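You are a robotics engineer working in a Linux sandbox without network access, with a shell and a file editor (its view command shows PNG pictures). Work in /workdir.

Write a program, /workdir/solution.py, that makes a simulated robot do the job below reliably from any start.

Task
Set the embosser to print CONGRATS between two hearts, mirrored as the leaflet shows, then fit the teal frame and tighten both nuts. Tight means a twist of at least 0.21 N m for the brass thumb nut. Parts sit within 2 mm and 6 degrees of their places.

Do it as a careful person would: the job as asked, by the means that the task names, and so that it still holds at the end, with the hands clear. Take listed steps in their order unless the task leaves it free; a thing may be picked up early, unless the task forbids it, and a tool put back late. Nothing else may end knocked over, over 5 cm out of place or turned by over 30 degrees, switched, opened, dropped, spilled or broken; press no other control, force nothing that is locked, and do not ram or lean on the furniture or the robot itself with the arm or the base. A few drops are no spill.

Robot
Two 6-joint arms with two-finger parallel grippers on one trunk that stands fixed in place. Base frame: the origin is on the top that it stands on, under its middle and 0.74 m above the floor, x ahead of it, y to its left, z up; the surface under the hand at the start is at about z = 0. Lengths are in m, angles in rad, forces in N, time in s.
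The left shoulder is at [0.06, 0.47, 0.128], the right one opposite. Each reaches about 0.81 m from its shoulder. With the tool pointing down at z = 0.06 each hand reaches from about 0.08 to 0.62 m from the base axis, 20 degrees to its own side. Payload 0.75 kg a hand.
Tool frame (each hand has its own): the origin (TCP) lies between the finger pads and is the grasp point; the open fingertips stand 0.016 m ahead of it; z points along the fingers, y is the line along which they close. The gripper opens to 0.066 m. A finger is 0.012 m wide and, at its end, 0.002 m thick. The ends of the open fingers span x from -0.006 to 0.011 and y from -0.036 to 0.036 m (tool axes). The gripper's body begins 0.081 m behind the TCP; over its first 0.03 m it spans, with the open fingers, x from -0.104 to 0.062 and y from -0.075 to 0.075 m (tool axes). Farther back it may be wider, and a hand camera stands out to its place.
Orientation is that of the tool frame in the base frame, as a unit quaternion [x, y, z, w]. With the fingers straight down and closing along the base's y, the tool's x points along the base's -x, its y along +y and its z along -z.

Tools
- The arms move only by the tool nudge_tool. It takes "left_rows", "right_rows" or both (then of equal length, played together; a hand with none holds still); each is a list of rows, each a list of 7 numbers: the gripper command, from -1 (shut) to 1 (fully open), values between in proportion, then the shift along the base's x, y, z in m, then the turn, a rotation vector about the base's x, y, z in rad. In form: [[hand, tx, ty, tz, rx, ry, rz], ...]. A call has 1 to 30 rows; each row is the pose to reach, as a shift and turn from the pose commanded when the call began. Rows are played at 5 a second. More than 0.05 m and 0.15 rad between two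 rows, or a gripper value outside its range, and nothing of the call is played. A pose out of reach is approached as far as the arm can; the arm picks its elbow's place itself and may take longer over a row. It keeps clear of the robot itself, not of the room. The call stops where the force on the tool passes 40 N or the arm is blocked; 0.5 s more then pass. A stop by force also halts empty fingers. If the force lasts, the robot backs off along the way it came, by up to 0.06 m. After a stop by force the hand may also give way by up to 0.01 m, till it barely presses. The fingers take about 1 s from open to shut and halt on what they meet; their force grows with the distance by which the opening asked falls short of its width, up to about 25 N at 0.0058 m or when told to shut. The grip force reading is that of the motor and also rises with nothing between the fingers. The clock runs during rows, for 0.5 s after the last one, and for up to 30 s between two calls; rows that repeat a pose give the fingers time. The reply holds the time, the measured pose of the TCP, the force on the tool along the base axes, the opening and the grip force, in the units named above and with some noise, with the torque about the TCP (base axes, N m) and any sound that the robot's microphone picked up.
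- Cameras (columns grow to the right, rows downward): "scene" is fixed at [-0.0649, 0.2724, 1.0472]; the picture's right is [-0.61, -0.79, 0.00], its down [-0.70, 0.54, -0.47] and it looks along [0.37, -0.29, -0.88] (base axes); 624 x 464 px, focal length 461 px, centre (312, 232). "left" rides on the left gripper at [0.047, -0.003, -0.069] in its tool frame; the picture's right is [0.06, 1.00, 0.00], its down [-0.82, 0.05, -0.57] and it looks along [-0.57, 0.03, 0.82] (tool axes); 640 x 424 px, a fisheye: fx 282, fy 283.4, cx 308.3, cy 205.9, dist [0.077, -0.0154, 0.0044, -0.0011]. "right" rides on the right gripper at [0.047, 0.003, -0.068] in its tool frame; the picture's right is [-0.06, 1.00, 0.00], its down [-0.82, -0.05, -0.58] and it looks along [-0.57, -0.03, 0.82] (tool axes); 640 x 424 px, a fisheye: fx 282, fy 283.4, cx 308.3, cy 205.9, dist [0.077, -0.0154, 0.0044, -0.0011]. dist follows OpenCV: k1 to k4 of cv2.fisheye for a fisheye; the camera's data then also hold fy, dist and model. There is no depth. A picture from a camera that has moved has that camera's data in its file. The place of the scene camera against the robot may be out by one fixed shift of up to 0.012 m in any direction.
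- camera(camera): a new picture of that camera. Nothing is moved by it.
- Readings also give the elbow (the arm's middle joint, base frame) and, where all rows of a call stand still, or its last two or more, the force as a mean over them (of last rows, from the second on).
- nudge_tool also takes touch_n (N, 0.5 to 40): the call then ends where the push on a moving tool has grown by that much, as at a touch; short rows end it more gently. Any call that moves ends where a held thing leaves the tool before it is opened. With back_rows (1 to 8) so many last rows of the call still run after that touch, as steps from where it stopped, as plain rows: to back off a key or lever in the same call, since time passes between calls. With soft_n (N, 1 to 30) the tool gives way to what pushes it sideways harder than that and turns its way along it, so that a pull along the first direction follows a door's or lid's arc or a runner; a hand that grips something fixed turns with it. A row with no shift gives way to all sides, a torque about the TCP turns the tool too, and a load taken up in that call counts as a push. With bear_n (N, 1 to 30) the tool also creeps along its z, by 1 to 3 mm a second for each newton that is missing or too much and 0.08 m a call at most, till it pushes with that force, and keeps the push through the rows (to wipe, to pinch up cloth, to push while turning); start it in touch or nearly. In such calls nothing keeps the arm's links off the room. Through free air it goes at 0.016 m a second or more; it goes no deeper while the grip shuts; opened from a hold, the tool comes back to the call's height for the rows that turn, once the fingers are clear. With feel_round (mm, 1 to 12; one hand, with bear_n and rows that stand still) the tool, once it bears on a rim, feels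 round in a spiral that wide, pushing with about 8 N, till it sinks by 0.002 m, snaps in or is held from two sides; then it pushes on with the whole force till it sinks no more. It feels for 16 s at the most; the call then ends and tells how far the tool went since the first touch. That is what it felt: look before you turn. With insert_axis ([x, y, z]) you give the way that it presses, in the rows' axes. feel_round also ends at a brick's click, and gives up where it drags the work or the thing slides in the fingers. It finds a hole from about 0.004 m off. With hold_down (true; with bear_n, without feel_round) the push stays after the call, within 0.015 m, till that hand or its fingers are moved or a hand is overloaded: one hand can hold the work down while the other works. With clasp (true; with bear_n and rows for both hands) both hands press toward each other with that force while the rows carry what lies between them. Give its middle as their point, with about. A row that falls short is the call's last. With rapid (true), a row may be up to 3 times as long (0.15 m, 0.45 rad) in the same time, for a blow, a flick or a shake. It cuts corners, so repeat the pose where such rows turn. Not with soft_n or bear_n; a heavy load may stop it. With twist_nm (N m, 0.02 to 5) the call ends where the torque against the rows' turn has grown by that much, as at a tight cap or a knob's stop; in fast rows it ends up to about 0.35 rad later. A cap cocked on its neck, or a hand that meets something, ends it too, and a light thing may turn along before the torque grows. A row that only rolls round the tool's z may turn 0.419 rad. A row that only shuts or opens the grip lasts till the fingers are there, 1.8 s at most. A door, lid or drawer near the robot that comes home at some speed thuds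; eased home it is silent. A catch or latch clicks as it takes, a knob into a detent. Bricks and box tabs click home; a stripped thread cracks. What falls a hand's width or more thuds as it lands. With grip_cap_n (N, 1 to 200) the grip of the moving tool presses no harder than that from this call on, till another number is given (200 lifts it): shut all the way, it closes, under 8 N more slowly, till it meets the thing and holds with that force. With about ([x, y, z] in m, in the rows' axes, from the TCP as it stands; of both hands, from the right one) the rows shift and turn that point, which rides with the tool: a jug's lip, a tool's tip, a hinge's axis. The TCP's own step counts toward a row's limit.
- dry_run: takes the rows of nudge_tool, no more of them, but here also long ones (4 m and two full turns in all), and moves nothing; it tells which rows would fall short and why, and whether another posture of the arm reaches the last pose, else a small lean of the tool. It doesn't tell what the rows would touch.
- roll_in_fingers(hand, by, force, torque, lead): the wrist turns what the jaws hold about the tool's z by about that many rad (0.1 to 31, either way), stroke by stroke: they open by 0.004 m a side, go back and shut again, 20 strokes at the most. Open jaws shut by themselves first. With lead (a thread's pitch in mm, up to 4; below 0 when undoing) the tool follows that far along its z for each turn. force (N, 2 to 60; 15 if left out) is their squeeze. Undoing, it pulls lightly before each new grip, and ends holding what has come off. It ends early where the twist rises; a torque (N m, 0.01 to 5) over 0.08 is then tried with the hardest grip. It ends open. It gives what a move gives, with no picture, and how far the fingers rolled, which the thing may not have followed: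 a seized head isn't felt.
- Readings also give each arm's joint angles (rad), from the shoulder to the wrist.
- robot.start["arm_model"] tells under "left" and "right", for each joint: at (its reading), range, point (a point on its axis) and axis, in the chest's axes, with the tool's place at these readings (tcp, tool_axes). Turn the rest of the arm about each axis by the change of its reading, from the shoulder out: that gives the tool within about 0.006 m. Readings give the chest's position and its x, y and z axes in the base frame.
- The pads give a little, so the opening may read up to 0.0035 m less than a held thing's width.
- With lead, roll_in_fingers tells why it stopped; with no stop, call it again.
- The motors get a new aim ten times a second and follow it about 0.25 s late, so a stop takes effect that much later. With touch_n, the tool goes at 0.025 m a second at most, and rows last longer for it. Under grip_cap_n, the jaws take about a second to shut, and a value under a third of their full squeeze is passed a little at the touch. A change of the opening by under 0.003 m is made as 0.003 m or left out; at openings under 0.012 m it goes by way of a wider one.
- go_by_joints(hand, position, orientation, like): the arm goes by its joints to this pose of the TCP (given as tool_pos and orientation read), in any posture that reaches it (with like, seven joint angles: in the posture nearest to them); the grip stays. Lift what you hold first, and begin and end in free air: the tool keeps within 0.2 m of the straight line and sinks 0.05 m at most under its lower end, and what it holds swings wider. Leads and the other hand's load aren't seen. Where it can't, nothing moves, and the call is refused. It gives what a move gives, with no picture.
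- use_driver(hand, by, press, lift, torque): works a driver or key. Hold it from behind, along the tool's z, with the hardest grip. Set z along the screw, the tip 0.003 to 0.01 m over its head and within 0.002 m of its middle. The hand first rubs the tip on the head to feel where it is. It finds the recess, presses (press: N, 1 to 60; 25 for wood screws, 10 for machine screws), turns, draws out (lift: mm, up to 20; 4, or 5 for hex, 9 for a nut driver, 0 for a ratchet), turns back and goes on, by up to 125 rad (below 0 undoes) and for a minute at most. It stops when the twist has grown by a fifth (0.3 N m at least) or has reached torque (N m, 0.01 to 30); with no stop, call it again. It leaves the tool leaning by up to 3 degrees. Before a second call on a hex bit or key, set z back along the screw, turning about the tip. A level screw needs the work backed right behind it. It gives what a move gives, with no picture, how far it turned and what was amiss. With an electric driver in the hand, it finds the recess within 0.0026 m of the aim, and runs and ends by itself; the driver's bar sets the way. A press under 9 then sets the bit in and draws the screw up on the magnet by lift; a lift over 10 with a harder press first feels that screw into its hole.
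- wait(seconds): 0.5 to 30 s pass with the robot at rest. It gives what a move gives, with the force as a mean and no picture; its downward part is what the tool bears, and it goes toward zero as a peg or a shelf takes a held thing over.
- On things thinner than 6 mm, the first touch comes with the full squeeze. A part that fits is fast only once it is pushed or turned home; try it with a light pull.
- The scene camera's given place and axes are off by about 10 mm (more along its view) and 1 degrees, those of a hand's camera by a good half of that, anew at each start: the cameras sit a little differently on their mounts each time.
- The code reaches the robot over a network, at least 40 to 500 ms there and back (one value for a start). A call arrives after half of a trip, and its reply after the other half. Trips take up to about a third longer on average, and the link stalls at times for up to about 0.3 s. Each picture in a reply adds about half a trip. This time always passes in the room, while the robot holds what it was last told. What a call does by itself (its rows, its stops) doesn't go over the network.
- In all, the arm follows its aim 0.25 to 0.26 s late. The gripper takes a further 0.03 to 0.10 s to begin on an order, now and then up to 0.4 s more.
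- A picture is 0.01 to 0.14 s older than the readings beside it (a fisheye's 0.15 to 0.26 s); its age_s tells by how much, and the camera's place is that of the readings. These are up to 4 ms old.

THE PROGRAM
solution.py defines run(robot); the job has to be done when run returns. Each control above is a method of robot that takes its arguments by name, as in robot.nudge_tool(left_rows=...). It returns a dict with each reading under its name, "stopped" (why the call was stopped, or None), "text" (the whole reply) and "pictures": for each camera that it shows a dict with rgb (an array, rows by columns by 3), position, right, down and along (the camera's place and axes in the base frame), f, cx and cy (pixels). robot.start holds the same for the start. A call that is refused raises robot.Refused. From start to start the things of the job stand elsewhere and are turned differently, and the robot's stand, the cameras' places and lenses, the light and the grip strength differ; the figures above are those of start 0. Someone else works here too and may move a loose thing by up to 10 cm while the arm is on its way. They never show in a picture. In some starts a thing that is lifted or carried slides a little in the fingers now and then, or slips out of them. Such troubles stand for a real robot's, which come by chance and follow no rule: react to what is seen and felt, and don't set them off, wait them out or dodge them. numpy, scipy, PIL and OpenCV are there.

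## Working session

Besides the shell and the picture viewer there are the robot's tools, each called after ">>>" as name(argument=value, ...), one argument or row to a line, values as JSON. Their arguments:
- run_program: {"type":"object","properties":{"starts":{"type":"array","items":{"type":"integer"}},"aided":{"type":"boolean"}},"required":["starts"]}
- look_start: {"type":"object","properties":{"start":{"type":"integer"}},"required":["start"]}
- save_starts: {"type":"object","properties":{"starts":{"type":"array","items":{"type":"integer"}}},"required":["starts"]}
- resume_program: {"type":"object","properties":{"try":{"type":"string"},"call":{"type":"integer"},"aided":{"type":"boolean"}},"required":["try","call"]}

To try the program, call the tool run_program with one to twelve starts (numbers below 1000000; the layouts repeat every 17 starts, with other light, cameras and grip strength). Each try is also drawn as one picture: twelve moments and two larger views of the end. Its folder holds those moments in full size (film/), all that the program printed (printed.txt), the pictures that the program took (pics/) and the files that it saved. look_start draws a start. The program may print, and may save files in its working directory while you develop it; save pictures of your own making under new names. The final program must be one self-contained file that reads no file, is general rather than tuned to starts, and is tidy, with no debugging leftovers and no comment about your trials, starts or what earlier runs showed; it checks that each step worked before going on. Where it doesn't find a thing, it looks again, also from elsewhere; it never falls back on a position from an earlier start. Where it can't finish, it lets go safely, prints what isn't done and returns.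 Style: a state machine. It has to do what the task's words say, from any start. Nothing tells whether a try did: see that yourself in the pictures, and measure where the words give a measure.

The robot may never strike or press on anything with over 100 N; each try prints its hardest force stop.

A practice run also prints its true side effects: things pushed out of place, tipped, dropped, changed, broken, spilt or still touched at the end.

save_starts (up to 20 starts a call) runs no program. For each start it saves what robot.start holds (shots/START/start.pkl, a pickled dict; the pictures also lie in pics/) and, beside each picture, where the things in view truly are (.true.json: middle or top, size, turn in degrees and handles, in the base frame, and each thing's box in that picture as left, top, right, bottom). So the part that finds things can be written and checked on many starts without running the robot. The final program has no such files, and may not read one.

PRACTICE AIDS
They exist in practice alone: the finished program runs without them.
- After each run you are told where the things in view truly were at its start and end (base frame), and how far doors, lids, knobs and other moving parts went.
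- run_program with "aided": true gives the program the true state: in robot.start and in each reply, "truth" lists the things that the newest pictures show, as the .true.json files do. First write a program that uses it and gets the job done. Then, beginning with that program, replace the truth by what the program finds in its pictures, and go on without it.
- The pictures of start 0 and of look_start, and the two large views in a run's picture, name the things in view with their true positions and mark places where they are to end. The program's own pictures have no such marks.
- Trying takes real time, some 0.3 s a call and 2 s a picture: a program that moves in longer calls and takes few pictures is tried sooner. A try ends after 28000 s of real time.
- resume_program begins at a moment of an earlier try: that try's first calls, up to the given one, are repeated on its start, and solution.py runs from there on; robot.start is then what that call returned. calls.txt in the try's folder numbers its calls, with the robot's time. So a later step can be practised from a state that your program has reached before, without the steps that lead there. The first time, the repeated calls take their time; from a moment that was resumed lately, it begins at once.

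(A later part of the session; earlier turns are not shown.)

```bash
cd /workdir; cat src/d_belief.py src/e_arm.py
```

```text
# ---------------------------------------------------------------- what is known of every pose

class Belief:
    """A Kalman filter over the arms' joint errors, the cameras' mounts and the poses of the things."""

    def __init__(self):
        self.cov = np.zeros((0, 0))
        self.members = []

    def enrol(self, member, cov):
        member.slot = slice(len(self.cov), len(self.cov) + len(cov))
        self.cov = np.pad(self.cov, (0, len(cov)))
        self.cov[member.slot, member.slot] = cov
        self.members.append(member)

    def fade(self, slot, keep, cov):
        """Keeps a share of what is known of some states, and adds doubt to them."""
        self.cov[slot] *= keep
        self.cov[:, slot] *= keep
        self.cov[slot, slot] += cov

    def expect(self, thing, camera):
        """The thing's pose in the camera, and how it depends on the states."""
        T = thing.pose()
        return inv(camera.pose()) @ T, adjoint(inv(T)) @ (thing.sensitivity() - camera.sensitivity())

    def absorb(self, thing, camera, fit):
        trust = min(1.0, 50 / max(fit.count, 1))
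        info, pull = trust * fit.info, trust * fit.pull
        back = adjoint(inv(fit.T))
        noise = back @ spread(*mm(0.08, 0.08, 0.08), 0.0007, 0.0007, 0.0007) @ back.T
        applied = np.zeros(len(self.cov))
        for _ in range(3):
            T, H = self.expect(thing, camera)
            cross = self.cov @ H.T
            gain = cross @ np.linalg.inv(np.eye(6) + info @ (noise + H @ cross))
            change = gain @ (pull + info @ (pose_to_step(inv(T) @ fit.T) + H @ applied))
            for member in self.members:
                member.correct((change - applied)[member.slot])
            applied = change
        self.cov -= gain @ info @ cross.T
        self.cov = (self.cov + self.cov.T) / 2


class Thing:
    """Something rigid, placed relative to its carrier: the table (None), another thing or an arm."""

    def __init__(self, belief, kind, outline, local, cov, carrier=None):
        self.belief, self.kind, self.outline = belief, kind, outline
        self.local, self.carrier = local, carrier
        self.quality = 0.0
        belief.enrol(self, cov)

    def pose(self):
        return self.local if self.carrier is None else self.carrier.pose() @ self.local

    def position(self):
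        return self.pose()[:3, 3]

    def boxes(self):
        return moved_boxes(self.outline.boxes, self.pose())

    def sensitivity(self):
        S = np.zeros((6, len(self.belief.cov))) if self.carrier is None else self.carrier.sensitivity()
        S[:, self.slot] = adjoint(self.pose())
        return S

    def correct(self, step):
        self.local = self.local @ step_to_pose(step)

    def put(self, T, cov, carrier=None):
        """Forgets where it was: it is now at about T in the base frame, and rides on the carrier."""
        self.local, self.carrier = (T if carrier is None else inv(carrier.pose()) @ T), carrier
        self.belief.fade(self.slot, 0, cov)

    def doubt(self, cov):
        self.belief.fade(self.slot, 1, cov)


def on_table(shift_sigma, turn_sigma):
    return spread(shift_sigma, shift_sigma, 0.1 * MM, 0.001, 0.001, turn_sigma)


def anyhow(shift_sigma, turn_sigma):
    return spread(*[shift_sigma] * 3, *[turn_sigma] * 3)


# ---------------------------------------------------------------- the arms

DOWN = pose(np.diag([-1.0, 1.0, -1.0]))     # the tool pointing down, its camera towards the robot
FULL_OPENING, FULL_SQUEEZE = 66 * MM, 200


class Interrupted(Exception):
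    """A move was stopped or fell far short."""


class Drive:
    """How an arm's joints trail their aims: by a sag under gravity, and by a play against the way they go.

    It is learnt from move to move, together with the offset between the true aim and the one reckoned here.
    """

    SAG = np.diag([0, 0.065, 0.029, 0.02, 0.03, 0]) + np.diag([0, -0.037, 0, 0, 0], 1)
    PLAY = np.array([4.6, 10.5, 7.6, 2.2, 1.7, 5.5]) * 1e-3
    SCATTER = np.array([1.2, 2.0, 1.5, 2.0, 2.2, 2.5]) * 1e-3
    WANDER = 0.75 * MM

    def __init__(self):
        self.bias, self.play = np.zeros(6), self.PLAY.copy()
        self.cov = spread(*mm(3, 3, 3), 0.008, 0.008, 0.008, *self.SCATTER, *self.PLAY / 6)

    def lead(self, J, way=0):
        return self.SAG @ J[2] + self.bias + way * self.play

    def doubt_aim(self, sigma):
        self.cov[:6], self.cov[:, :6] = 0, 0
        self.cov[:6, :6] = anyhow(sigma, 3 * sigma)

    def learn(self, T, J, lag, way, travel):
        """Takes the lag after a free move; gives the change that the reckoned aim needs."""
        self.cov[6:12, 6:12] += spread(*self.SCATTER / 3) * min(0.02 + travel, 1)
        offset = np.linalg.solve(J, np.block([[np.eye(3), np.zeros((3, 3))], [np.zeros((3, 3)), T[:3, :3]]]))
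        moved = way != 0
        H = np.hstack([offset, np.eye(6), np.diag(way)])[moved]
        noise = spread(*self.SCATTER[moved]) + self.WANDER ** 2 * H[:, :3] @ H[:, :3].T
        gain = self.cov @ H.T @ np.linalg.inv(H @ self.cov @ H.T + noise)
        change = gain @ (lag - self.lead(J, way))[moved]
        self.cov -= gain @ H @ self.cov
        self.bias += change[6:12]
        self.play += change[12:]
        return -offset @ change[:6]


class Arm:
    """One arm. Its true joint angles are the read ones plus an error that the cameras measure."""

    JOINTS = [0, 1, 3, 4, 5, 6]
    SHOULDER, WRIST = [1], [3, 4, 5]
    WOBBLE = np.array([0.7, 0.9, 1.2, 2.0, 2.0, 2.0]) * 1e-3
    STRAIGHT_ELBOW = 0.5

    def __init__(self, robot, side, belief):
        self.robot, self.side, self.belief = robot, side, belief
        start, model = robot.start, robot.start["arm_model"][side]
        chest = pose(orthonormal(start["chest axes"]), start["chest position"])
        self.home = np.array(model["at"])[self.JOINTS]
        self.limits = np.array(model["range"])[self.JOINTS].T
        self.points = apply(chest, np.array(model["point"])[self.JOINTS])
        self.axes = unit(np.array(model["axis"])[self.JOINTS] @ chest[:3, :3].T)
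        self.home_pose = chest @ pose(orthonormal(model["tool_axes"]), model["tcp"])
        self.shoulder = self.points[1]
        self.roll_way = np.eye(6)[5] * np.sign(self.axes[5] @ self.home_pose[:3, 2])

        self.error = np.zeros(12)           # a lasting part, and a part that changes with the posture
        belief.enrol(self, spread(*np.array([1.2, 1.2, 1.5, 3, 3, 4]) * DEG, *self.WOBBLE))
        picture = start["pictures"][side]
        self.lens = Lens(picture)
        given = pose(orthonormal([picture["right"], picture["down"], picture["along"]]), picture["position"])
        self.camera = Thing(belief, "camera", None, inv(self.home_pose) @ given,
                            spread(*mm(4, 4, 7), 0.01, 0.01, 0.01), self)

        self.q = self.home.copy()
        self.opening, self.grip = start[f"{side}_opening"], 1.0
        self.drive, self.trim = Drive(), np.zeros(6)
        self.aim = self.q + self.drive.lead(self.jacobian(self.q)[1])

    # -- kinematics

    def chain(self, q):
        """The tool's pose, and the twist that each joint gives it."""
        R, p, twists = np.eye(3), np.zeros(3), np.zeros((2, 6, 3))
        for i, (axis, point, turn) in enumerate(zip(self.axes, self.points, q - self.home)):
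            twists[0, i], twists[1, i] = R @ point + p, R @ axis
            R = R @ rot(axis * turn)
            p = twists[0, i] - R @ point
        return pose(R, p) @ self.home_pose, np.vstack([np.cross(twists[0], twists[1]).T, twists[1].T])

    def tool_at(self, q):
        return self.chain(q + self.error[:6] + self.error[6:])[0]

    def pose(self):
        return self.tool_at(self.q)

    def sensitivity(self):
        S = np.zeros((6, len(self.belief.cov)))
        S[:, self.slot] = np.tile(self.chain(self.q + self.error[:6] + self.error[6:])[1], 2)
        return S

    def correct(self, step):
        self.error += step

    def jacobian(self, q):
        T, twists = self.chain(q)
        return T, adjoint(shift(*-T[:3, 3])) @ twists

    def _miss(self, q, T):
        now, J = self.jacobian(q)
        return gap(now, T), J

    def solve(self, T, near=None, roll_slack=0.0):
        """Joint readings that put the true tool at T, or None. The last joint may stop short by roll_slack."""
        error = self.error[:6] + self.error[6:]
        if near is None:
            way = T[:3, 3] - self.shoulder
            q = np.array([math.atan2(way[1], way[0]) * self.axes[0, 2], 0.2, 1.4, 0, 1.5, 0])
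            q[5] = rotvec(self.chain(q)[0][:3, :3].T @ T[:3, :3])[2] * self.roll_way[5]
        else:
            q = near + error
        for _ in range(20):
            miss, J = self._miss(q, T)
            if np.abs(miss).max() < 1e-5:
                break
            step = np.linalg.solve(J.T @ J + 1e-6 * np.eye(6), J.T @ miss)
            q = q + step / max(1.0, np.abs(step).max() / 0.4)
        else:
            return None
        q = q - error
        if near is None:
            q[5] = wrap(q[5])
        allowed = q.clip(self.limits[0] + 0.06, self.limits[1] - 0.06)
        if q[2] < self.STRAIGHT_ELBOW or np.any(np.abs(q - allowed) > [0, 0, 0, 0, 0, roll_slack]):
            return None
        return allowed

    def fine_step(self, now, goal):
        """The turns of shoulder and wrist that take a held pose to the goal's place and heading,
        and the shift and turn that the wrist contributes."""
        J = (adjoint(shift(*-now[:3, 3])) @ self.sensitivity()[:, self.slot])[[0, 1, 2, 5], :6]
        step = np.zeros(6)
        step[self.SHOULDER + self.WRIST] = np.linalg.solve(J[:, self.SHOULDER + self.WRIST], gap(now, goal)[[0, 1, 2, 5]])
        return step, J[:, self.WRIST] @ step[self.WRIST]

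    # -- readings

    def read(self, reply):
        """Takes the joint angles that agree best with the read ones and with the read pose of the tool."""
        side = self.side
        q = np.array(reply[f"{side}_joint angles"])[self.JOINTS]
        miss, J = self._miss(q, pose(Rotation.from_quat(reply[f"{side}_orientation"]).as_matrix(),
                                     reply[f"{side}_tool_pos"]))
        weighted = J.T / np.square([0.1 * MM, 0.0008]).repeat(3)
        q = q + np.linalg.solve(weighted @ J + np.eye(6) / 0.0007 ** 2, weighted @ miss)
        travel = np.abs(q - self.q) @ [1, 1, 1, 1, 1, 0.3]
        keep = math.exp(-travel / 0.5 - min(travel, 0.02))
        self.error[6:] *= keep
        self.belief.fade(slice(self.slot.start + 6, self.slot.stop), keep, (1 - keep ** 2) * spread(*self.WOBBLE))
        self.q, self.opening = q, reply[f"{side}_opening"]
        return reply

    def snap(self):
        return self.robot.camera(camera=self.side)["pictures"][self.side]["rgb"]

    # -- moves

    def lose_aim(self):
        """After a stop, or a move of the robot's own, the aim is only known to be near the joints."""
        self.aim = self.q.copy()
        self.drive.doubt_aim(4 * MM)

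    def _play(self, aims, **options):
        base, rows = self.chain(self.aim)[0], []
        for aim in aims:
            rows.append([self.grip, *gap(base, self.chain(aim)[0]).tolist()])
        reply = self.read(self.robot.nudge_tool(**{f"{self.side}_rows": rows}, **options))
        self.aim = aims[-1].copy()
        if reply["stopped"] or np.abs(self.aim - self.q).max() > 0.15:
            self.lose_aim()
            raise Interrupted(reply["stopped"] or f"the {self.side} arm fell short")
        return reply

    def _drive(self, aims):
        steps = []
        for a, b in zip([self.aim] + aims, aims):
            step = gap(self.chain(a)[0], self.chain(b)[0])
            count = math.ceil(max(np.linalg.norm(step[:3]) / 0.045, np.linalg.norm(step[3:]) / 0.135, 1))
            steps += list(np.linspace(a, b, count + 1)[1:])
        steps += steps[-1:]
        for first in range(0, len(steps), 30):
            self._play(steps[first:first + 30])
            if self.grip == -1 and self.opening < 8 * MM:
                raise Interrupted("the fingers are empty")

    def _paced(self, knots, speed):
        """Joint angles along the knots, one for each row, easing in and out."""
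        steps = [gap(self.chain(a)[0], self.chain(b)[0]) for a, b in zip(knots, knots[1:])]
        along = np.cumsum([0] + [max(np.linalg.norm(step[:3]) / (0.2 * speed), np.linalg.norm(step[3:]) / 0.11, 1e-6)
                                 for step in steps])
        count = math.ceil(along[-1] + min(4.0, 2 * along[-1]))
        pace = np.minimum(np.minimum(np.arange(1, count + 1) / 3, (np.arange(count, 0, -1) / 4) ** 1.5), 1)
        return np.stack([np.interp(np.cumsum(pace) / pace.sum() * along[-1], along, joint)
                         for joint in np.transpose(knots)], 1)

    def follow(self, legs, speed=0.12, touching=False):
        """Goes through the legs, each a list of joint angles that leads on from the one before."""
        before, start, place, way, aims = self.q, self.q, self.q, np.zeros(6), []
        self.trim = np.zeros(6)
        for leg in legs:
            for q in self._paced([start, *leg], speed):
                driven = np.abs(q - place) > 0.0015
                way, place = np.where(driven, np.sign(q - place), way), np.where(driven, q, place)
                aims.append((q + self.drive.lead(self.jacobian(q)[1], way)).clip(*self.limits))
            start = leg[-1]
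        if aims:
            self._drive(aims)
        if aims and not touching:
            travel = np.abs(self.q - before)
            self.aim += self.drive.learn(*self.jacobian(self.q), self.aim - self.q, way * (travel > 0.004), travel.sum())

    def turn_joints(self, step, joints):
        """Turns only the given joints. The others are aimed at the middle of their play, where they stay put.
        A joint leaps as it breaks loose, so a short turn takes a run-up."""
        way = np.zeros(6)
        way[joints] = np.sign(step[joints]) * (np.abs(step[joints]) > 0.0016)
        step, before = step * (way != 0), self.q
        start = self.q + self.drive.lead(self.jacobian(self.q)[1], way) + self.trim
        goal = start + step
        short = (way != 0) & (np.abs(step) < 0.006) & np.isin(range(6), self.WRIST)
        start = np.where(short, goal - way * (0.01 + 2 * self.drive.play), start)
        self._drive([start] * (1 + short.any()) + [start + share * (goal - start) for share in (0.4, 0.75, 1)])
        if joints is self.WRIST:
            self.trim[joints] += np.clip((step - self.q + before) / 2, -0.003, 0.003)[joints]

    def straight(self, q_from, T, roll_slack=0.2):
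        """A leg on which the tool goes straight to T, or None."""
        start = self.tool_at(q_from)
        step = gap(start, T)
        count = math.ceil(max(np.linalg.norm(step[:3]) / 0.015, np.linalg.norm(step[3:]) / 0.2, 1))
        leg = [q_from]
        for share in np.arange(1, count + 1) / count:
            leg.append(self.solve(pose(rot(step[3:] * share) @ start[:3, :3], start[:3, 3] + step[:3] * share),
                                  leg[-1], roll_slack))
            if leg[-1] is None:
                return None
        return leg[1:]

    def glide(self, T, speed=0.05, touching=False):
        leg = self.straight(self.q, T)
        if leg is None:
            raise Interrupted(f"the {self.side} arm cannot reach")
        self.follow([leg], speed, touching)

    def settle(self, T, within, tries=3):
        for _ in range(tries):
            self.glide(T)
            if np.linalg.norm(gap(self.pose(), T)[:3]) < within:
                break

    def set_opening(self, opening):
        self.grip = float(np.clip(2 * opening / FULL_OPENING - 1, -1, 1))
        self._play([self.aim] * 2, grip_cap_n=FULL_SQUEEZE)

    def _sweep(self, step, pace):
        shares = np.linspace(0, 1, min(math.ceil(abs(step[5]) / pace), 24) + 1)[1:]
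        return [self.aim + share * step for share in (*shares, 1, 1)]

    def roll(self, turn):
        """Rolls the last joint briskly, clockwise from behind."""
        self._play(self._sweep(turn * self.roll_way, 0.42), rapid=True)

    def screw(self, turn, pace, pitch, squeeze, twist):
        """Shuts the fingers and rolls them down a thread; tells whether the twist rose as far as given.
        Shutting and rolling are one call, so that the twist counts from nothing."""
        sink = turn / (2 * math.pi) * pitch / self.jacobian(self.q)[1][2, 1]
        self.grip, start = -1.0, self.aim
        try:
            self._play([self.aim] * 4 + self._sweep(turn * self.roll_way - sink * np.eye(6)[1], pace),
                       rapid=pace > 0.14, grip_cap_n=squeeze, twist_nm=twist)
        except Interrupted as stop:
            if "torque" not in str(stop):
                raise
            self._play([np.r_[start[:5], self.aim[5]]] * 2)
            return True
        return False
```

```bash
cd /workdir; cat src/f_scene.py src/g_plan.py
```

```text
# ---------------------------------------------------------------- finding things

TABLE = np.array([[0.0, -0.7], [0.66, 0.32]])       # the part of the top that is searched
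SLIDE = spread(*mm(0.5, 0.2, 2), 0.004, 0.008, 0.004)       # how a thing may move between the fingers


def corners(box):
    B, lo, hi = box
    return apply(B, list(itertools.product(*zip(lo, hi))))


class View:
    """A picture of a hand camera, with that hand's fingers masked out."""

    def __init__(self, arm, rgb):
        self.arm, self.photo = arm, Photo(rgb, arm.lens)
        hulls = [apply(arm.pose(), hull) for hull in finger_hulls(arm.opening)]
        self.fingers = self.silhouette(hulls, 2)
        self.photo.clear &= ~self.fingers
        self.seen, self.attempts = set(), {}

    def misses(self, thing):
        """Whether the thing should have shown clearly, and did not."""
        fit = self.attempts.get(thing)
        return thing not in self.seen and fit is not None and len(fit.error) > 80 and fit.share < 0.4

    def eye(self):
        return self.arm.camera.position()

    def pixels(self, points):
        return self.arm.lens.project(apply(inv(self.arm.camera.pose()), points))

    def silhouette(self, hulls, margin):
        mask = np.zeros(self.arm.lens.shape, np.uint8)
        for hull in hulls:
            dense = np.linspace(hull[:, None], hull[None], 8).reshape(-1, 3)
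            cv2.fillConvexPoly(mask, cv2.convexHull(np.round(self.pixels(dense)).astype(np.int32)), 1)
        return cv2.dilate(mask, np.ones((2 * margin + 1,) * 2, np.uint8)) > 0

    def sharpness(self, points):
        """Pixels to the millimetre on a level surface, along its foreshortened way."""
        way = self.eye() - points
        return self.arm.lens.f[0] * MM * way[..., 2] / np.sum(way ** 2, -1)

    def on_level(self, rays, z):
        rays = rays @ self.arm.camera.pose()[:3, :3].T
        eye = self.eye()
        return eye + rays * ((z - eye[2]) / np.minimum(rays[..., 2:], -0.05))

    def blobs(self, channel, threshold, skip=None):
        """For each patch of colour: the rays of its core, and whether all of it is in sight."""
        value = cv2.GaussianBlur(self.photo.channels[channel], (0, 0), 0.8)
        clear = self.photo.clear if skip is None else self.photo.clear & ~skip
        inner = cv2.erode(clear.astype(np.uint8), np.ones((3, 3), np.uint8), borderValue=0) > 0
        count, labels, stats, _ = cv2.connectedComponentsWithStats(((value > threshold) & clear).astype(np.uint8))
        for label in np.flatnonzero(stats[1:, 4] > 25) + 1:
            u, v, w, h = stats[label, :4]
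            window = np.s_[v:v + h, u:u + w]
            core = labels[window] == label
            core &= value[window] > 0.45 * np.percentile(value[window][core], 90)
            yield self.arm.lens.grid[window][core], bool(inner[window][core].all())

    def sweep(self, outline, low, high, yaws, cell):
        """The poses on the table, between two corners, at which the outline best agrees with the picture."""
        rows = outline.rows[outline.rows[:, 6:8].any(1)]
        pad = math.ceil(np.linalg.norm(rows[:, :2], axis=1).max() / cell) + 1
        nx, ny = np.ceil(np.subtract(high, low) / cell).astype(int)
        grid = (np.moveaxis(np.mgrid[-pad:nx + pad, -pad:ny + pad, :1], 0, -1)[:, :, 0]) * cell + np.r_[low, 0]
        heights, slopes = rows[:, 2].round(2), {}
        for z in np.unique(heights):
            uv = self.pixels(grid + z * UP)
            slope = np.array(np.gradient(cv2.GaussianBlur(self.photo.sample("light", uv), (0, 0), 0.7)))
            slopes[z] = slope / (np.hypot(*slope) + 0.03) * self.photo.shows(uv)
        found = []
        for yaw in yaws:
            R, score = rot(UP * yaw), np.zeros((nx, ny), np.float32)
            for row, z in zip(rows, heights):
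                i, j = np.round((R @ row[:3])[:2] / cell).astype(int) + pad
                rising, part = unit((R @ row[6:9])[:2]), slopes[z][:, i:i + nx, j:j + ny]
                score += rising[0] * part[0] + rising[1] * part[1]
            i, j = np.unravel_index(score.argmax(), score.shape)
            found.append((score[i, j], flat(low[0] + i * cell, low[1] + j * cell, yaw)))
        return [T for _, T in sorted(found, key=lambda entry: -entry[0])]


def extent(points):
    """Middle, short side, long side and the long side's direction of the rectangle round some points."""
    middle, sides, angle = cv2.minAreaRect((points[:, :2] / MM).astype(np.float32))
    return mm(*middle), min(sides) * MM, max(sides) * MM, (angle + 90 * (sides[1] > sides[0])) * DEG


def across_the_table(T):
    """The same pose of a symmetric bar, with its x axis to the robot's right."""
    return T if T[1, 0] < 0 else T @ flat(0, 0, math.pi)


class Scene:
    """The things on the table, as the hand cameras have seen them."""

    YAWS = np.arange(48) * 7.5 * DEG

    def __init__(self, robot):
        self.belief = Belief()
        self.arms = [Arm(robot, side, self.belief) for side in ("right", "left")]
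        self.glyphs = {letter: Glyph(letter) for letter in STROKES}
        self.templates = np.array([[standard(glyph.drawn(1.15 * Glyph.PATCH @ rot(UP * yaw) + glyph.middle))
                                    for yaw in self.YAWS] for glyph in self.glyphs.values()])
        self.nut_outline = nut_outline()
        self.rail = self.frame = self.leaflet = None
        self.parts = []                     # tiles and nuts
        self.clutter = []                   # boxes round other things that may stand tall
        for arm in self.arms:
            self.measure_mount(arm, robot.start["pictures"][arm.side]["rgb"])

    def things(self):
        return [thing for thing in (self.rail, self.frame, self.leaflet, *self.parts) if thing]

    def loose(self):
        return [part for part in self.parts if part.carrier is None]

    def forget(self, thing):
        """The thing is not where it was believed to be."""
        if thing in self.parts:
            self.parts.remove(thing)
        thing.put(flat(*thing.position()[:2], yaw_of(thing.pose())), on_table(0.01, 0.05))

    def pin_frame(self, home):
        """On its studs the frame has next to no play, and the countersinks of its holes show."""
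        self.frame.put(self.rail.pose() @ home, spread(*mm(0.3, 0.3, 0.1), 0.001, 0.0005, 0.002), self.rail)
        self.frame.outline = frame_outline(4.5 * MM)

    # -- following known things

    def measure_mount(self, arm, rgb):
        fingers = Thing(self.belief, "fingers", finger_outline(arm.opening), np.eye(4), anyhow(0.2 * MM, 0.002), arm)
        T, H = self.belief.expect(fingers, arm.camera)
        fit = fit_outline(Photo(rgb, arm.lens), fingers.outline, T, H @ self.belief.cov @ H.T, starts=500)
        if fit and fit.share > 0.5:
            self.belief.absorb(fingers, arm.camera, fit)

    def blockers(self, view, T, but=None):
        """The boxes of other things that may hide something at T, in its axes."""
        if but is not None and but.carrier is view.arm:
            return []
        near = [thing for thing in self.things() if thing is not but and
                (thing not in self.parts or but not in self.parts or
                 np.linalg.norm(thing.position() - T[:3, 3]) < 0.12)]
        return moved_boxes([box for thing in near if thing is not self.rail for box in thing.boxes()], inv(T))

    def fit(self, view, thing, extra=0.0, starts=40):
        T, H = self.belief.expect(thing, view.arm.camera)
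        cov = 2 * H @ self.belief.cov @ H.T + anyhow(0.15 * MM, 0.001) + extra
        return fit_outline(view.photo, thing.outline, T, cov, self.blockers(view, thing.pose(), thing), starts=starts)

    def track(self, view, thing, stray=0.0, share=0.55, count=30):
        """Measures a thing near where it is believed to be, from where it may have strayed; gives the fit, if any."""
        fit = view.attempts[thing] = self.fit(view, thing, stray, 80)
        if not fit or fit.share < share or fit.count < count:
            return None
        T, H = self.belief.expect(thing, view.arm.camera)
        surprise = pose_to_step(inv(T) @ fit.T)
        if surprise @ np.linalg.solve(H @ self.belief.cov @ H.T + anyhow(0.15 * MM, 0.003), surprise) > 25:
            thing.doubt(stray)
        self.belief.absorb(thing, view.arm.camera, fit)
        view.seen.add(thing)
        return fit

    def observe(self, arm):
        """Takes a picture and brings everything that it shows up to date."""
        view = View(arm, arm.snap())
        for thing in self.things():
            if thing.carrier in self.arms:
                thing.doubt(SLIDE / 40)
                if not self.track(view, thing, SLIDE, share=0.62):
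                    self.track(view, thing, 4 * SLIDE + anyhow(1.5 * MM, 0.05), share=0.62)
            elif thing in (self.rail, self.frame):
                self.track(view, thing, 0.0 if thing.carrier else on_table(2 * MM, 0.01))
            elif thing.carrier and view.sharpness(thing.position()) > 1:
                thing.doubt(on_table(0.05 * MM, 0.002))
                self.track(view, thing, on_table(0.5 * MM, 0.02), share=0.62, count=20)
        if self.rail:
            self.find_parts(view)
        return view

    def _best_of(self, view, thing, guesses, cov, share, count):
        """Puts the thing at the guess that fits best, if any fits well."""
        before, fits = thing.pose(), []
        for guess in guesses:
            thing.put(guess, cov)
            fits.append((self.fit(view, thing, starts=300), guess))
        fits = [(fit, guess) for fit, guess in fits if fit and fit.share > share and fit.count > count]
        if not fits:
            thing.put(before, cov)
            return False
        fit, guess = max(fits, key=lambda entry: entry[0].count * entry[0].share)
        thing.put(guess, 4 * cov)
        self.belief.absorb(thing, view.arm.camera, fit)
        self.track(view, thing)
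        return True

    # -- finding the large things

    def find_frame(self, view):
        guesses = []
        for rays, whole in view.blobs("teal", 0.3):
            middle, width, length, yaw = extent(view.on_level(rays, FRAME_HEIGHT))
            if 0.03 < width < 0.085 and 0.22 < length < 0.42:
                slack = 0 if whole else max(0.32 - length, 0) / 2
                guesses += [across_the_table(flat(*middle, yaw) @ shift(x)) for x in {-slack, 0, slack}]
        frame = self.frame or Thing(self.belief, "frame", frame_outline(), np.eye(4), np.eye(6))
        if self._best_of(view, frame, guesses, on_table(0.02, 0.06), 0.65, 80):
            self.frame = frame
            return True
        return False

    def find_rail(self, view):
        rail = self.rail or Thing(self.belief, "rail", rail_outline(), np.eye(4), np.eye(6))
        best = view.sweep(rail.outline, (0.1, -0.5), (0.58, 0.2), np.arange(-120, -59, 2) * DEG, 2 * MM)[0]
        guesses = [best @ shift(k * POCKET_PITCH) for k in (-1, 0, 1)]
        if self._best_of(view, rail, guesses, on_table(3 * MM, 0.02), 0.65, 100):
            self.rail = rail
            return True
        return False

    def find_leaflet(self, view):
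        leaflet = self.leaflet or Thing(self.belief, "leaflet", leaflet_outline(), np.eye(4), np.eye(6))
        behind = max(self.rail.position()[0], self.frame.position()[0]) + 0.025
        best = view.sweep(leaflet.outline, (behind, -0.45), (behind + 0.15, 0.15), np.arange(-102, -77, 2) * DEG, 4 * MM)
        if self._best_of(view, leaflet, best[:1], spread(*mm(8, 4, 1), 0.03, 0.002, 0.02), 0.6, 45):
            self.leaflet = leaflet

    # -- finding tiles and nuts

    def _try_pose(self, view, outline, T, turn_sigma):
        """Fits a part that stands at about T; gives the fit and the pose that it finds."""
        camera = view.arm.camera.pose()
        reach = np.linalg.norm(T[:3, 3] - camera[:3, 3])
        cov = spread(*np.array([0.008, 0.008, 0.005]) * (reach + 0.08), 0.006, 0.006, turn_sigma)
        near = [box for thing in self.parts if 0.015 < np.linalg.norm(thing.position() - T[:3, 3]) < 0.07
                for box in thing.boxes()]
        fit = fit_outline(view.photo, outline, inv(camera) @ T, cov, moved_boxes(near, inv(T)), starts=12)
        return fit, fit and camera @ fit.T

    def _read_tile(self, view, points, z):
        middle = points.mean(0)
        scores = self.templates @ standard(view.photo.sample("red", view.pixels(middle + 1.15 * Glyph.PATCH)))
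        best = None
        for index in np.argsort(-scores.max(1))[:3]:
            if scores[index].max() < max(0.55, scores.max() - 0.1):
                break
            glyph = list(self.glyphs.values())[index]
            guess = flat(*middle[:2], self.YAWS[scores[index].argmax()], z) @ shift(*-glyph.middle)
            fit, T = self._try_pose(view, glyph.outline, guess, 0.12)
            if fit and glyph.letter == "O":
                fit, T = max((self._try_pose(view, glyph.outline, guess @ flat(0, 0, turn * DEG), 0.15)
                              for turn in range(0, 180, 22)), key=lambda entry: entry[0].count if entry[0] else 0)
            if fit and fit.share_of(BODY) > 0.3:
                likeness = glyph.likeness(view.photo, fit.T)
                if likeness > 0.75 and (best is None or likeness > best[0]):
                    best = likeness, glyph.letter, glyph.outline, fit, T
        return best

    def _read_nut(self, view, points, z):
        middle = extent(points)[0]
        fit, T = self._try_pose(view, self.nut_outline, flat(*middle, 0, z), 0.001)
        if not fit or fit.share_of(BODY) < 0.6:
            return None
        angles = np.arange(12) * 30 * DEG
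        rings = mm(1.5, 8)[:, None, None] * np.stack([np.cos(angles), np.sin(angles), 0 * angles], 1) + NUT_HEIGHT * UP
        uv = view.arm.lens.project(apply(fit.T, rings))
        bore, face = np.median(view.photo.sample("brass", uv) + view.photo.sample("light", uv), 1)
        return (fit.share, "nut", self.nut_outline, fit, T) if face - bore > 0.15 else None

    def _supports(self, view, ray, height):
        """The heights at which a part that is seen along this ray may stand."""
        heights = [0.0]
        for thing, top, half in ((self.rail, RAIL_TOP, mm(165, 32)), (self.frame, FRAME_HEIGHT, mm(163, 26))):
            if thing and thing.carrier not in self.arms:
                z = thing.position()[2] + top
                if np.all(np.abs(apply(inv(thing.pose()), view.on_level(ray, z + height))[:2]) < half):
                    heights += [z, POCKET_FLOOR] if thing is self.rail else [z]
        return heights

    def _in_plain_sight(self, view, points, but=None):
        boxes = [box for thing in self.things() if thing is not but for box in thing.boxes()] + self.clutter
        return view.photo.shows(view.pixels(points)) & ~hidden(points, view.eye(), boxes, 2 * MM)

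    def find_parts(self, view):
        """Updates the loose tiles and nuts from a picture: new ones, moved ones and ones that have gone."""
        skip = view.silhouette([corners(box) for thing in self.things() if thing.carrier or thing is self.leaflet
                                for box in thing.boxes() if thing is not self.frame or thing.carrier is view.arm], 2)
        unseen = self.loose()
        for channel, threshold, height, (least, most), read in (("red", 0.16, 25.3 * MM, mm(7, 26), self._read_tile),
                                                               ("yellow or glare", 0.42, 12 * MM, mm(20, 48), self._read_nut)):
            for rays, whole in view.blobs(channel, threshold, skip):
                sightings = []
                for z in self._supports(view, rays.mean(0), height):
                    points = view.on_level(rays, z + height)
                    _, width, length, _ = extent(points)
                    sharpness = view.sharpness(points.mean(0))
                    if whole and least < width and length < most and sharpness > 0.6:
                        sightings.append(read(view, points, z))
                sightings = [sighting for sighting in sightings if sighting]
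                if sightings:
                    part = self._note(view, *max(sightings, key=lambda entry: entry[0] + entry[3].share))
                    unseen = [other for other in unseen if other is not part]
        for part in unseen:
            rim = corners((part.pose(), mm(-14, -14, 18), mm(14, 14, 27)))
            if view.sharpness(part.position()) > max(0.8, 0.7 * part.quality) and \
                    self._in_plain_sight(view, rim, part).all():
                self.parts.remove(part)

    def _note(self, view, score, kind, outline, fit, T):
        quality = score * view.sharpness(T[:3, 3])
        known = [part for part in self.loose() if np.linalg.norm((part.position() - T[:3, 3])[:2]) < 0.014]
        part = known[0] if known else Thing(self.belief, kind, outline, T, np.eye(6))
        if not known:
            self.parts.append(part)
        period = 1e-3 if kind == "nut" else math.pi if kind in SAME_UPSIDE_DOWN else 2 * math.pi
        turn = yaw_of(inv(part.pose()) @ T)
        part.local = part.local @ flat(0, 0, round(turn / period) * period)
        step = pose_to_step(inv(part.pose()) @ T)
        same = known and part.kind == kind and abs(step[5]) < 0.25
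        if same and np.linalg.norm(step[:3]) < 2 * MM + 2 * MM / min(quality, part.quality):
            part.doubt(on_table(0.3 * MM, 0.02))
        elif quality > min(0.85 * part.quality, 1.2) or same:
            part.kind, part.outline, part.quality = kind, outline, 0.0
            z = T[2, 3] if T[2, 3] > 5 * MM else 0.0
            part.put(flat(*T[:2, 3], yaw_of(T), z), on_table(0.01, 0.2) + spread(0, 0, z / 10, 0, 0, 0))
        else:
            return part
        view.seen.add(part)
        part.quality = max(part.quality, quality)
        self.belief.absorb(part, view.arm.camera, fit)
        return part

    def find_clutter(self, view):
        skip = view.silhouette([corners(box) for box in self.leaflet.boxes()], 4) if self.leaflet else None
        for rays, _ in view.blobs("yellow", 0.33, skip):
            points = view.on_level(rays, 0.03)
            points = points[(view.eye()[2] - 0.03 > 0.65 * np.linalg.norm(points - view.eye(), axis=1)) &
                            np.all((points[:, :2] > TABLE[0]) & (points[:, :2] < TABLE[1]), 1)]
            if len(points) > 50:
                middle, width, length, yaw = extent(points)
                if width > 0.04 and length > 0.06:
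                    self.clutter.append((flat(*middle, yaw), np.array([-length / 2, -width / 2, 0]),
                                         np.array([length / 2, width / 2, 0.115])))


# ---------------------------------------------------------------- keeping clear

PAGE = pose(rot(X_AXIS * (math.pi / 2 - PAGE_LEAN + 0.05)))
SOLID = {
    "rail": [(np.eye(4), mm(-162, -28, 0), mm(162, 28, 20))] +
            [(np.eye(4), mm(x - 4, -4, 0), mm(x + 4, 4, 42)) for x in (-143, 143)],
    "frame": [(np.eye(4), mm(-160, -22, 0), mm(160, 22, 10))],
    "nut": [(flat(0, 0, turn), mm(-13, -8, 0), mm(13, 8, 18)) for turn in np.arange(4) * math.pi / 4],
    # with the leaflet go the wall behind it and the leaflets of the next workplaces
    "leaflet": [(PAGE, mm(a, -30, -150), mm(b, 315, 0)) for a, b in ((-213, 213), (420, 950), (-950, -420))] +
               [(np.eye(4), mm(-1200, 185, 0), mm(1200, 500, 900))],
}
TILE_SOLID = [(np.eye(4), mm(-8.8, -9.5, 0), mm(8.8, 9.5, 26)), (np.eye(4), *TILE_BOXES[1])]
HAND_SOLID = [(np.eye(4), mm(-104, -75, -260), mm(62, 75, -81)), (np.eye(4), mm(-25, -60, -81), mm(62, 60, -40)),
              (np.eye(4), mm(-21, -45, -40), mm(19, 45, 16))]


def hand_points(opening):
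    """Points on the skin of the fingers, the camera and the gripper's body, in the tool frame."""
    points = [np.linspace(hull, np.roll(hull, 1, 0), 7).reshape(-1, 3) for hull in finger_hulls(opening)]
    for xs, ys, zs in (((35, 62), (-15, 15), (-55,)), ((-35, 0, 35), range(-75, 76, 25), (-81, -115)),
                       ((-104, -70, 62), (-35, 0, 35), (-81, -115)), ((-50, 50), (-50, 50), (-160, -210))):
        points.append(mm(*itertools.product(xs, ys, zs)))
    return np.vstack(points)


def leaning(towards, angle):
    """The turn that leans a downward tool so that it points that far towards a level direction."""
    return pose(rot(np.cross(unit([*towards[:2], 0]), UP) * angle))


class Room:
    """The boxes that a hand, and what it holds, has to keep clear of. Alone: the other hand will be out of the way."""

    def __init__(self, scene, arm, but=(), alone=False):
        boxes = [(np.eye(4), mm(-48, -48, 0), mm(48, 48, 95)), (np.eye(4), mm(-45, -30, 0), mm(25, 45, 600))]
        for other in scene.arms:
            for turn in (0, math.pi / 4):
                base = flat(*other.shoulder[:2], turn)
                boxes += [(base, mm(-95, -40, 0), mm(95, 40, 20)), (base, mm(-40, -95, 0), mm(40, 95, 20)),
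                          (base, mm(-45, -45, 0), mm(45, 45, 200))]
            if other is not arm and not alone:
                boxes += moved_boxes(HAND_SOLID, other.pose())
        held = [thing for thing in scene.things() if thing.carrier is arm]
        for thing in scene.things():
            if thing not in held and thing not in but:
                boxes += moved_boxes(SOLID.get(thing.kind, TILE_SOLID), thing.pose())
        boxes += scene.clutter
        self.arm = arm
        self.back = np.array([inv(B) for B, _, _ in boxes])
        self.middle = np.array([(lo + hi) / 2 for _, lo, hi in boxes])
        self.half = np.array([(hi - lo) / 2 for _, lo, hi in boxes])
        self.load = np.zeros((0, 3))
        for thing in held:
            for box in moved_boxes(SOLID.get(thing.kind, TILE_SOLID), thing.local):
                ends = corners(box)
                self.load = np.vstack([self.load, *np.linspace(ends[:4], ends[4:], 40 if thing is scene.frame else 2)])

    def distances(self, points):
        local = np.einsum("bij,nj->bni", self.back[:, :3, :3], points) + self.back[:, None, :3, 3]
        beyond = np.abs(local - self.middle[:, None]) - self.half[:, None]
        return (np.linalg.norm(np.maximum(beyond, 0), axis=2) + np.minimum(beyond.max(2), 0)).min(0)

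    def clearance(self, poses, opening, floor=-0.02):
        """The least distance of the hand and its load from the boxes, and from a level floor."""
        skin = np.vstack([hand_points(opening), self.load])
        return min(min(self.distances(points).min(), points[:, 2].min() - floor)
                   for points in (apply(T, skin) for T in poses))

    def lifted(self, q, rise, pull=0.0):
        """The joints with the tool raised, and drawn towards the shoulder; at full stretch the shoulder alone lifts."""
        T = self.arm.tool_at(q)
        way = (T[:3, 3] - self.arm.shoulder) * (1, 1, 0)
        pull = min(pull, max(np.linalg.norm(way) - 0.2, 0))
        raised = self.arm.solve(shift(*(rise * UP - pull * unit(way))) @ T, q, 0.2)
        if raised is None:
            turn = np.array([0, rise / np.linalg.norm(way), 0, 0, 0, 0])
            raised = max(q + turn, q - turn, key=lambda joints: self.arm.tool_at(joints)[2, 3])
        return raised

    def route(self, goal, opening):
        """Legs from where the arm is to the goal: the lowest way that stays well clear."""
        arm, best = self.arm, None
        ends = [arm.tool_at(q) for q in (arm.q, goal)]
        enough = min(0.012, self.clearance(ends, opening, LETTER_TOP) - 0.001)
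        lowest = min(T[2, 3] for T in ends)
        for level, pull in itertools.product(lowest + np.array([0, 0.02, 0.045, 0.08, 0.13, 0.2]), (0, 0.07, 0.15)):
            up, over = [self.lifted(q, max(level - T[2, 3], 0), pull) for q, T in zip((arm.q, goal), ends)]
            stations = [arm.q, up, over, goal]
            path = [q for a, b in zip(stations, stations[1:])
                    for q in np.linspace(a, b, 2 + int(np.abs(b - a) @ [25, 25, 20, 10, 10, 5]))[1:]]
            clearance = self.clearance([arm.tool_at(q) for q in path], opening, LETTER_TOP)
            if best is None or clearance > best[0] + 0.002:
                best = clearance, stations
            if clearance >= enough:
                break
        stations = best[1]
        return [list(np.linspace(a, b, 5)[1:]) for a, b in zip(stations, stations[1:]) if np.abs(b - a).max() > 1e-4]

    def vantage(self, target, distance, yaws):
        """Joints at which the camera sees the target above the fingertips, as nearly from above as can be."""
        arm = self.arm
        sight = unit([-math.sin(12 * DEG), 0, math.cos(12 * DEG)])
        for farther, lean, yaw in itertools.product((1, 1.2, 1.45), np.arange(0, 41, 10) * DEG, yaws):
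            T = leaning(target - arm.shoulder, lean) @ flat(0, 0, yaw) @ DOWN @ pose(rot(Y_AXIS * 8 * DEG))
            T[:3, 3] = target - T[:3, :3] @ (arm.camera.local[:3, 3] + sight * distance * farther)
            q = arm.solve(T)
            if q is not None and np.linalg.norm((T[:3, 3] - arm.shoulder)[:2]) > 0.16 and \
                    self.clearance([T], FULL_OPENING) > 0.025:
                return q
        return None
```

```bash
cd /workdir; cat src/h_steps.py src/z_run.py
```

```text
# ---------------------------------------------------------------- the steps, and how to grip for them

HOVER = 45 * MM
TURNING_OPENING = 38 * MM
THREAD_PITCH = 1 * MM


class Step:
    """One part to be fitted.

    homes: the poses on the rail that count; mouth: how far above its home it begins to engage;
    key points: those that have to be within the slack of their places by then;
    catch: how far into the mouth it is surely engaged; rest: the height to which it then slides by itself.
    """

    def __init__(self, name, kind, homes, mouth, key_points, slack, catch=2.2 * MM, rest=0.0):
        self.name, self.kind, self.homes = name, kind, homes
        self.mouth, self.key_points, self.slack = mouth, np.array(key_points), slack
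        self.catch, self.rest = catch, rest
        self.home = self.part = None
        self.done, self.may_be_home, self.tries = False, False, 0

    def is_home(self, part, raised=0.0):
        """Whether a part that rides on the rail is in its place, or at most so much above it."""
        off = inv(self.home) @ part.local
        heights = apply(off, np.c_[self.key_points, np.zeros(len(self.key_points))])[:, 2]
        return np.linalg.norm(off[:2, 3]) < 2 * MM and heights.max() < raised + 1.5 * MM and \
            (self.kind == "nut" or abs(yaw_of(off)) < 6 * DEG)


def list_steps():
    half_turns = [np.eye(4), flat(0, 0, math.pi)]
    steps = [Step(f"tile {index + 1} ({'heart' if letter == '♥' else letter})", letter,
                  [pocket(index) @ turn for turn in half_turns[:1 + (letter in SAME_UPSIDE_DOWN)]],
                  RAIL_TOP - POCKET_FLOOR, mm(*itertools.product((-9, 9), (-14, 14))), 0.5 * MM)
             for index, letter in enumerate(WORD)]
    steps.append(Step("the frame", "frame", [shift(z=RAIL_TOP) @ turn for turn in half_turns],
                      STUD_TOP - RAIL_TOP, mm((-143, 0), (143, 0)), 0.55 * MM))
    for side, x in (("right", STUD_X), ("left", -STUD_X)):
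        steps.append(Step(f"the {side} nut", "nut",
                          [flat(x, 0, turn, RAIL_TOP + FRAME_HEIGHT) for turn in np.arange(12) * 30 * DEG],
                          STUD_TOP - RAIL_TOP - FRAME_HEIGHT, mm((0, 0)), 0.5 * MM, 3 * MM, 6 * MM))
    return steps


class Jaws:
    """How a kind of part is gripped: its width, the openings to come with, where the pads go, and from which sides."""

    def __init__(self, width, openings, height, offset, turns):
        self.width, self.openings = width * MM, mm(*openings)
        self.height, self.offset, self.turns = height * MM, offset * MM, np.array(turns) * DEG

    def holds(self, leans):
        """The poses of the tool in the part's axes, each with its lean about the line that the fingers close on."""
        for lean, turn in itertools.product(leans, self.turns):
            yield flat(0, 0, turn, self.height + abs(lean) * 6 * MM) @ pose(rot(Y_AXIS * lean)) @ \
                shift(self.offset, 0, 12 * MM) @ DOWN, lean


TILE_JAWS = Jaws(18.5, (38, 32, 27), 15, 2.5, (0, 90, 180, 270))
JAWS = {"frame": Jaws(44, (58, 52), 6.5, 2.5, (0, 180)), "nut": Jaws(28, (46, 40, 35), 10, 0, range(0, 360, 20))}


class Grip:
    def __init__(self, arm, q, hold, opening, direct, cost):
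        self.arm, self.q, self.hold, self.opening, self.direct, self.cost = arm, q, hold, opening, direct, cost


def strain(q):
    """A cost for a nearly straight elbow, and for a wrist that is rolled nearly to its stop."""
    return 12 * max(0.85 - q[2], 0) + 3 * max(abs(q[5]) - 2.8, 0)


def best_home(scene, step, arm, hold):
    """The cost of fitting a part that is held so, and the home to take it to; None if the arm cannot.
    The camera should look along the rail: over its empty pockets, or from its end."""
    options = []
    for home in step.homes:
        q = arm.solve(scene.rail.pose() @ home @ hold)
        heading = yaw_of(home @ hold @ DOWN)
        if q is not None and (step.kind == "nut" or abs(math.sin(heading)) < 0.3):
            wanted = math.pi if step.kind == "nut" and home[0, 3] > 0 else 0
            options.append((strain(q) + abs(wrap(heading - wanted)), home))
    return min(options, key=lambda option: option[0], default=None)


def plan_grip(scene, step, T, but, leans=(0, 12, -12, 23, -23, 34, -34), shun=()):
    """The best grip on a part that stands at T. A direct one takes it home; any other takes it to a better place."""
    jaws, best = JAWS.get(step.kind, TILE_JAWS), None
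    for arm in scene.arms:
        room = Room(scene, arm, but, alone=True)
        for hold, lean in jaws.holds(np.array(leans) * DEG):
            if best and best.cost < 12 + 8 * abs(lean) and lean:
                break
            q = arm.solve(T @ hold, roll_slack=0.13)
            if q is None:
                continue
            finish = best_home(scene, step, arm, hold) if not lean else None
            cost = strain(q) + 8 * abs(lean) + (finish[0] if finish else 12)
            cost += 0.15 * abs(q[5] - arm.q[5]) + sum(
                15 for tool in shun if np.linalg.norm(gap(tool, arm.tool_at(q)) * [1, 1, 1, 0.02, 0.02, 0.02]) < 0.008)
            if best and cost > best.cost:
                continue
            way = [arm.tool_at(joints) for joints in np.linspace(q, room.lifted(q, HOVER), 4)]
            for rank, opening in enumerate(jaws.openings):
                clearance = room.clearance(way, opening)
                total = cost + 0.6 * rank + 0.5 * max(7 - clearance / MM, 0) + 4 * max(2.5 - clearance / MM, 0)
                if clearance > 0 and (best is None or total < best.cost):
                    best = Grip(arm, q, hold, opening, finish is not None, total)
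    return best


def plan_relay(scene, step, arm, part):
    """A free place on the table where the arm can set the part down, and from which a direct grip takes it home."""
    room, hold = Room(scene, arm, [part]), inv(part.local)
    opening = JAWS.get(step.kind, TILE_JAWS).openings[1]
    spots = np.array([(x, y, 0.005) for x in np.arange(0.14, 0.5, 0.015) for y in np.arange(-0.35, 0.12, 0.015)])
    spots = spots[np.linalg.norm((spots - arm.shoulder)[:, :2], axis=1) < 0.66]
    costs = np.linalg.norm(spots - part.position(), axis=1) + 10 * np.maximum(0.05 - room.distances(spots), 0)
    for other in scene.arms:
        costs += 4 * np.maximum(np.linalg.norm((spots - other.shoulder)[:, :2], axis=1) - 0.55, 0)
    found = []
    for spot in spots[np.argsort(costs)[:240:3]]:
        for turn in np.array([0, 45, -45, 90, -90, 135, -135, 180]) * DEG:
            T = flat(*spot[:2], yaw_of(part.pose()) + turn)
            q = arm.solve(T @ hold)
            if q is None or strain(q) > 2 or room.clearance([T @ hold, shift(z=HOVER) @ T @ hold], opening) < 8 * MM:
                continue
            grip = plan_grip(scene, step, T, [part], leans=(0,))
            if grip and grip.direct:
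                found.append((grip.cost + strain(q) + 0.2 * abs(turn), T))
                if found[-1][0] < 2 or len(found) > 12:
                    return min(found, key=lambda entry: entry[0])[1]
    return min(found, key=lambda entry: entry[0])[1] if found else None


def on_nut(nut, heading=0.0):
    """The pose of the tool that turns a nut: on its axis, with the fingertips just under its knurl."""
    return flat(*nut[:2, 3], heading, nut[2, 3] + 20.3 * MM) @ DOWN


def plan_strokes(scene, arm, nut):
    """The joints at which the strokes on a nut begin, and how far each may turn; None if the arm cannot.
    The camera should begin by looking along the rail."""
    room, q = Room(scene, arm, [nut]), arm.solve(on_nut(nut.pose()), roll_slack=1)
    if q is None:
        return None
    rolls = np.arange(-2.9, 2.95, 0.1)
    starts = [np.r_[q[:5], roll * arm.roll_way[5]] for roll in rolls]
    tools = [arm.tool_at(joints) for joints in starts]
    clear = [room.clearance([T, shift(z=0.02) @ T], TURNING_OPENING) > 4 * MM for T in tools]
    outward = unit(nut.position() - scene.rail.position())
    for count in (30, 20, 12, 6):
        options = [first for first in range(len(rolls) - count) if all(clear[first:first + count + 1])]
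        if options:
            return starts[max(options, key=lambda first: tools[first][:3, 0] @ outward)], count * 0.1
    return None


def run(robot):
    Job(robot).run()
```

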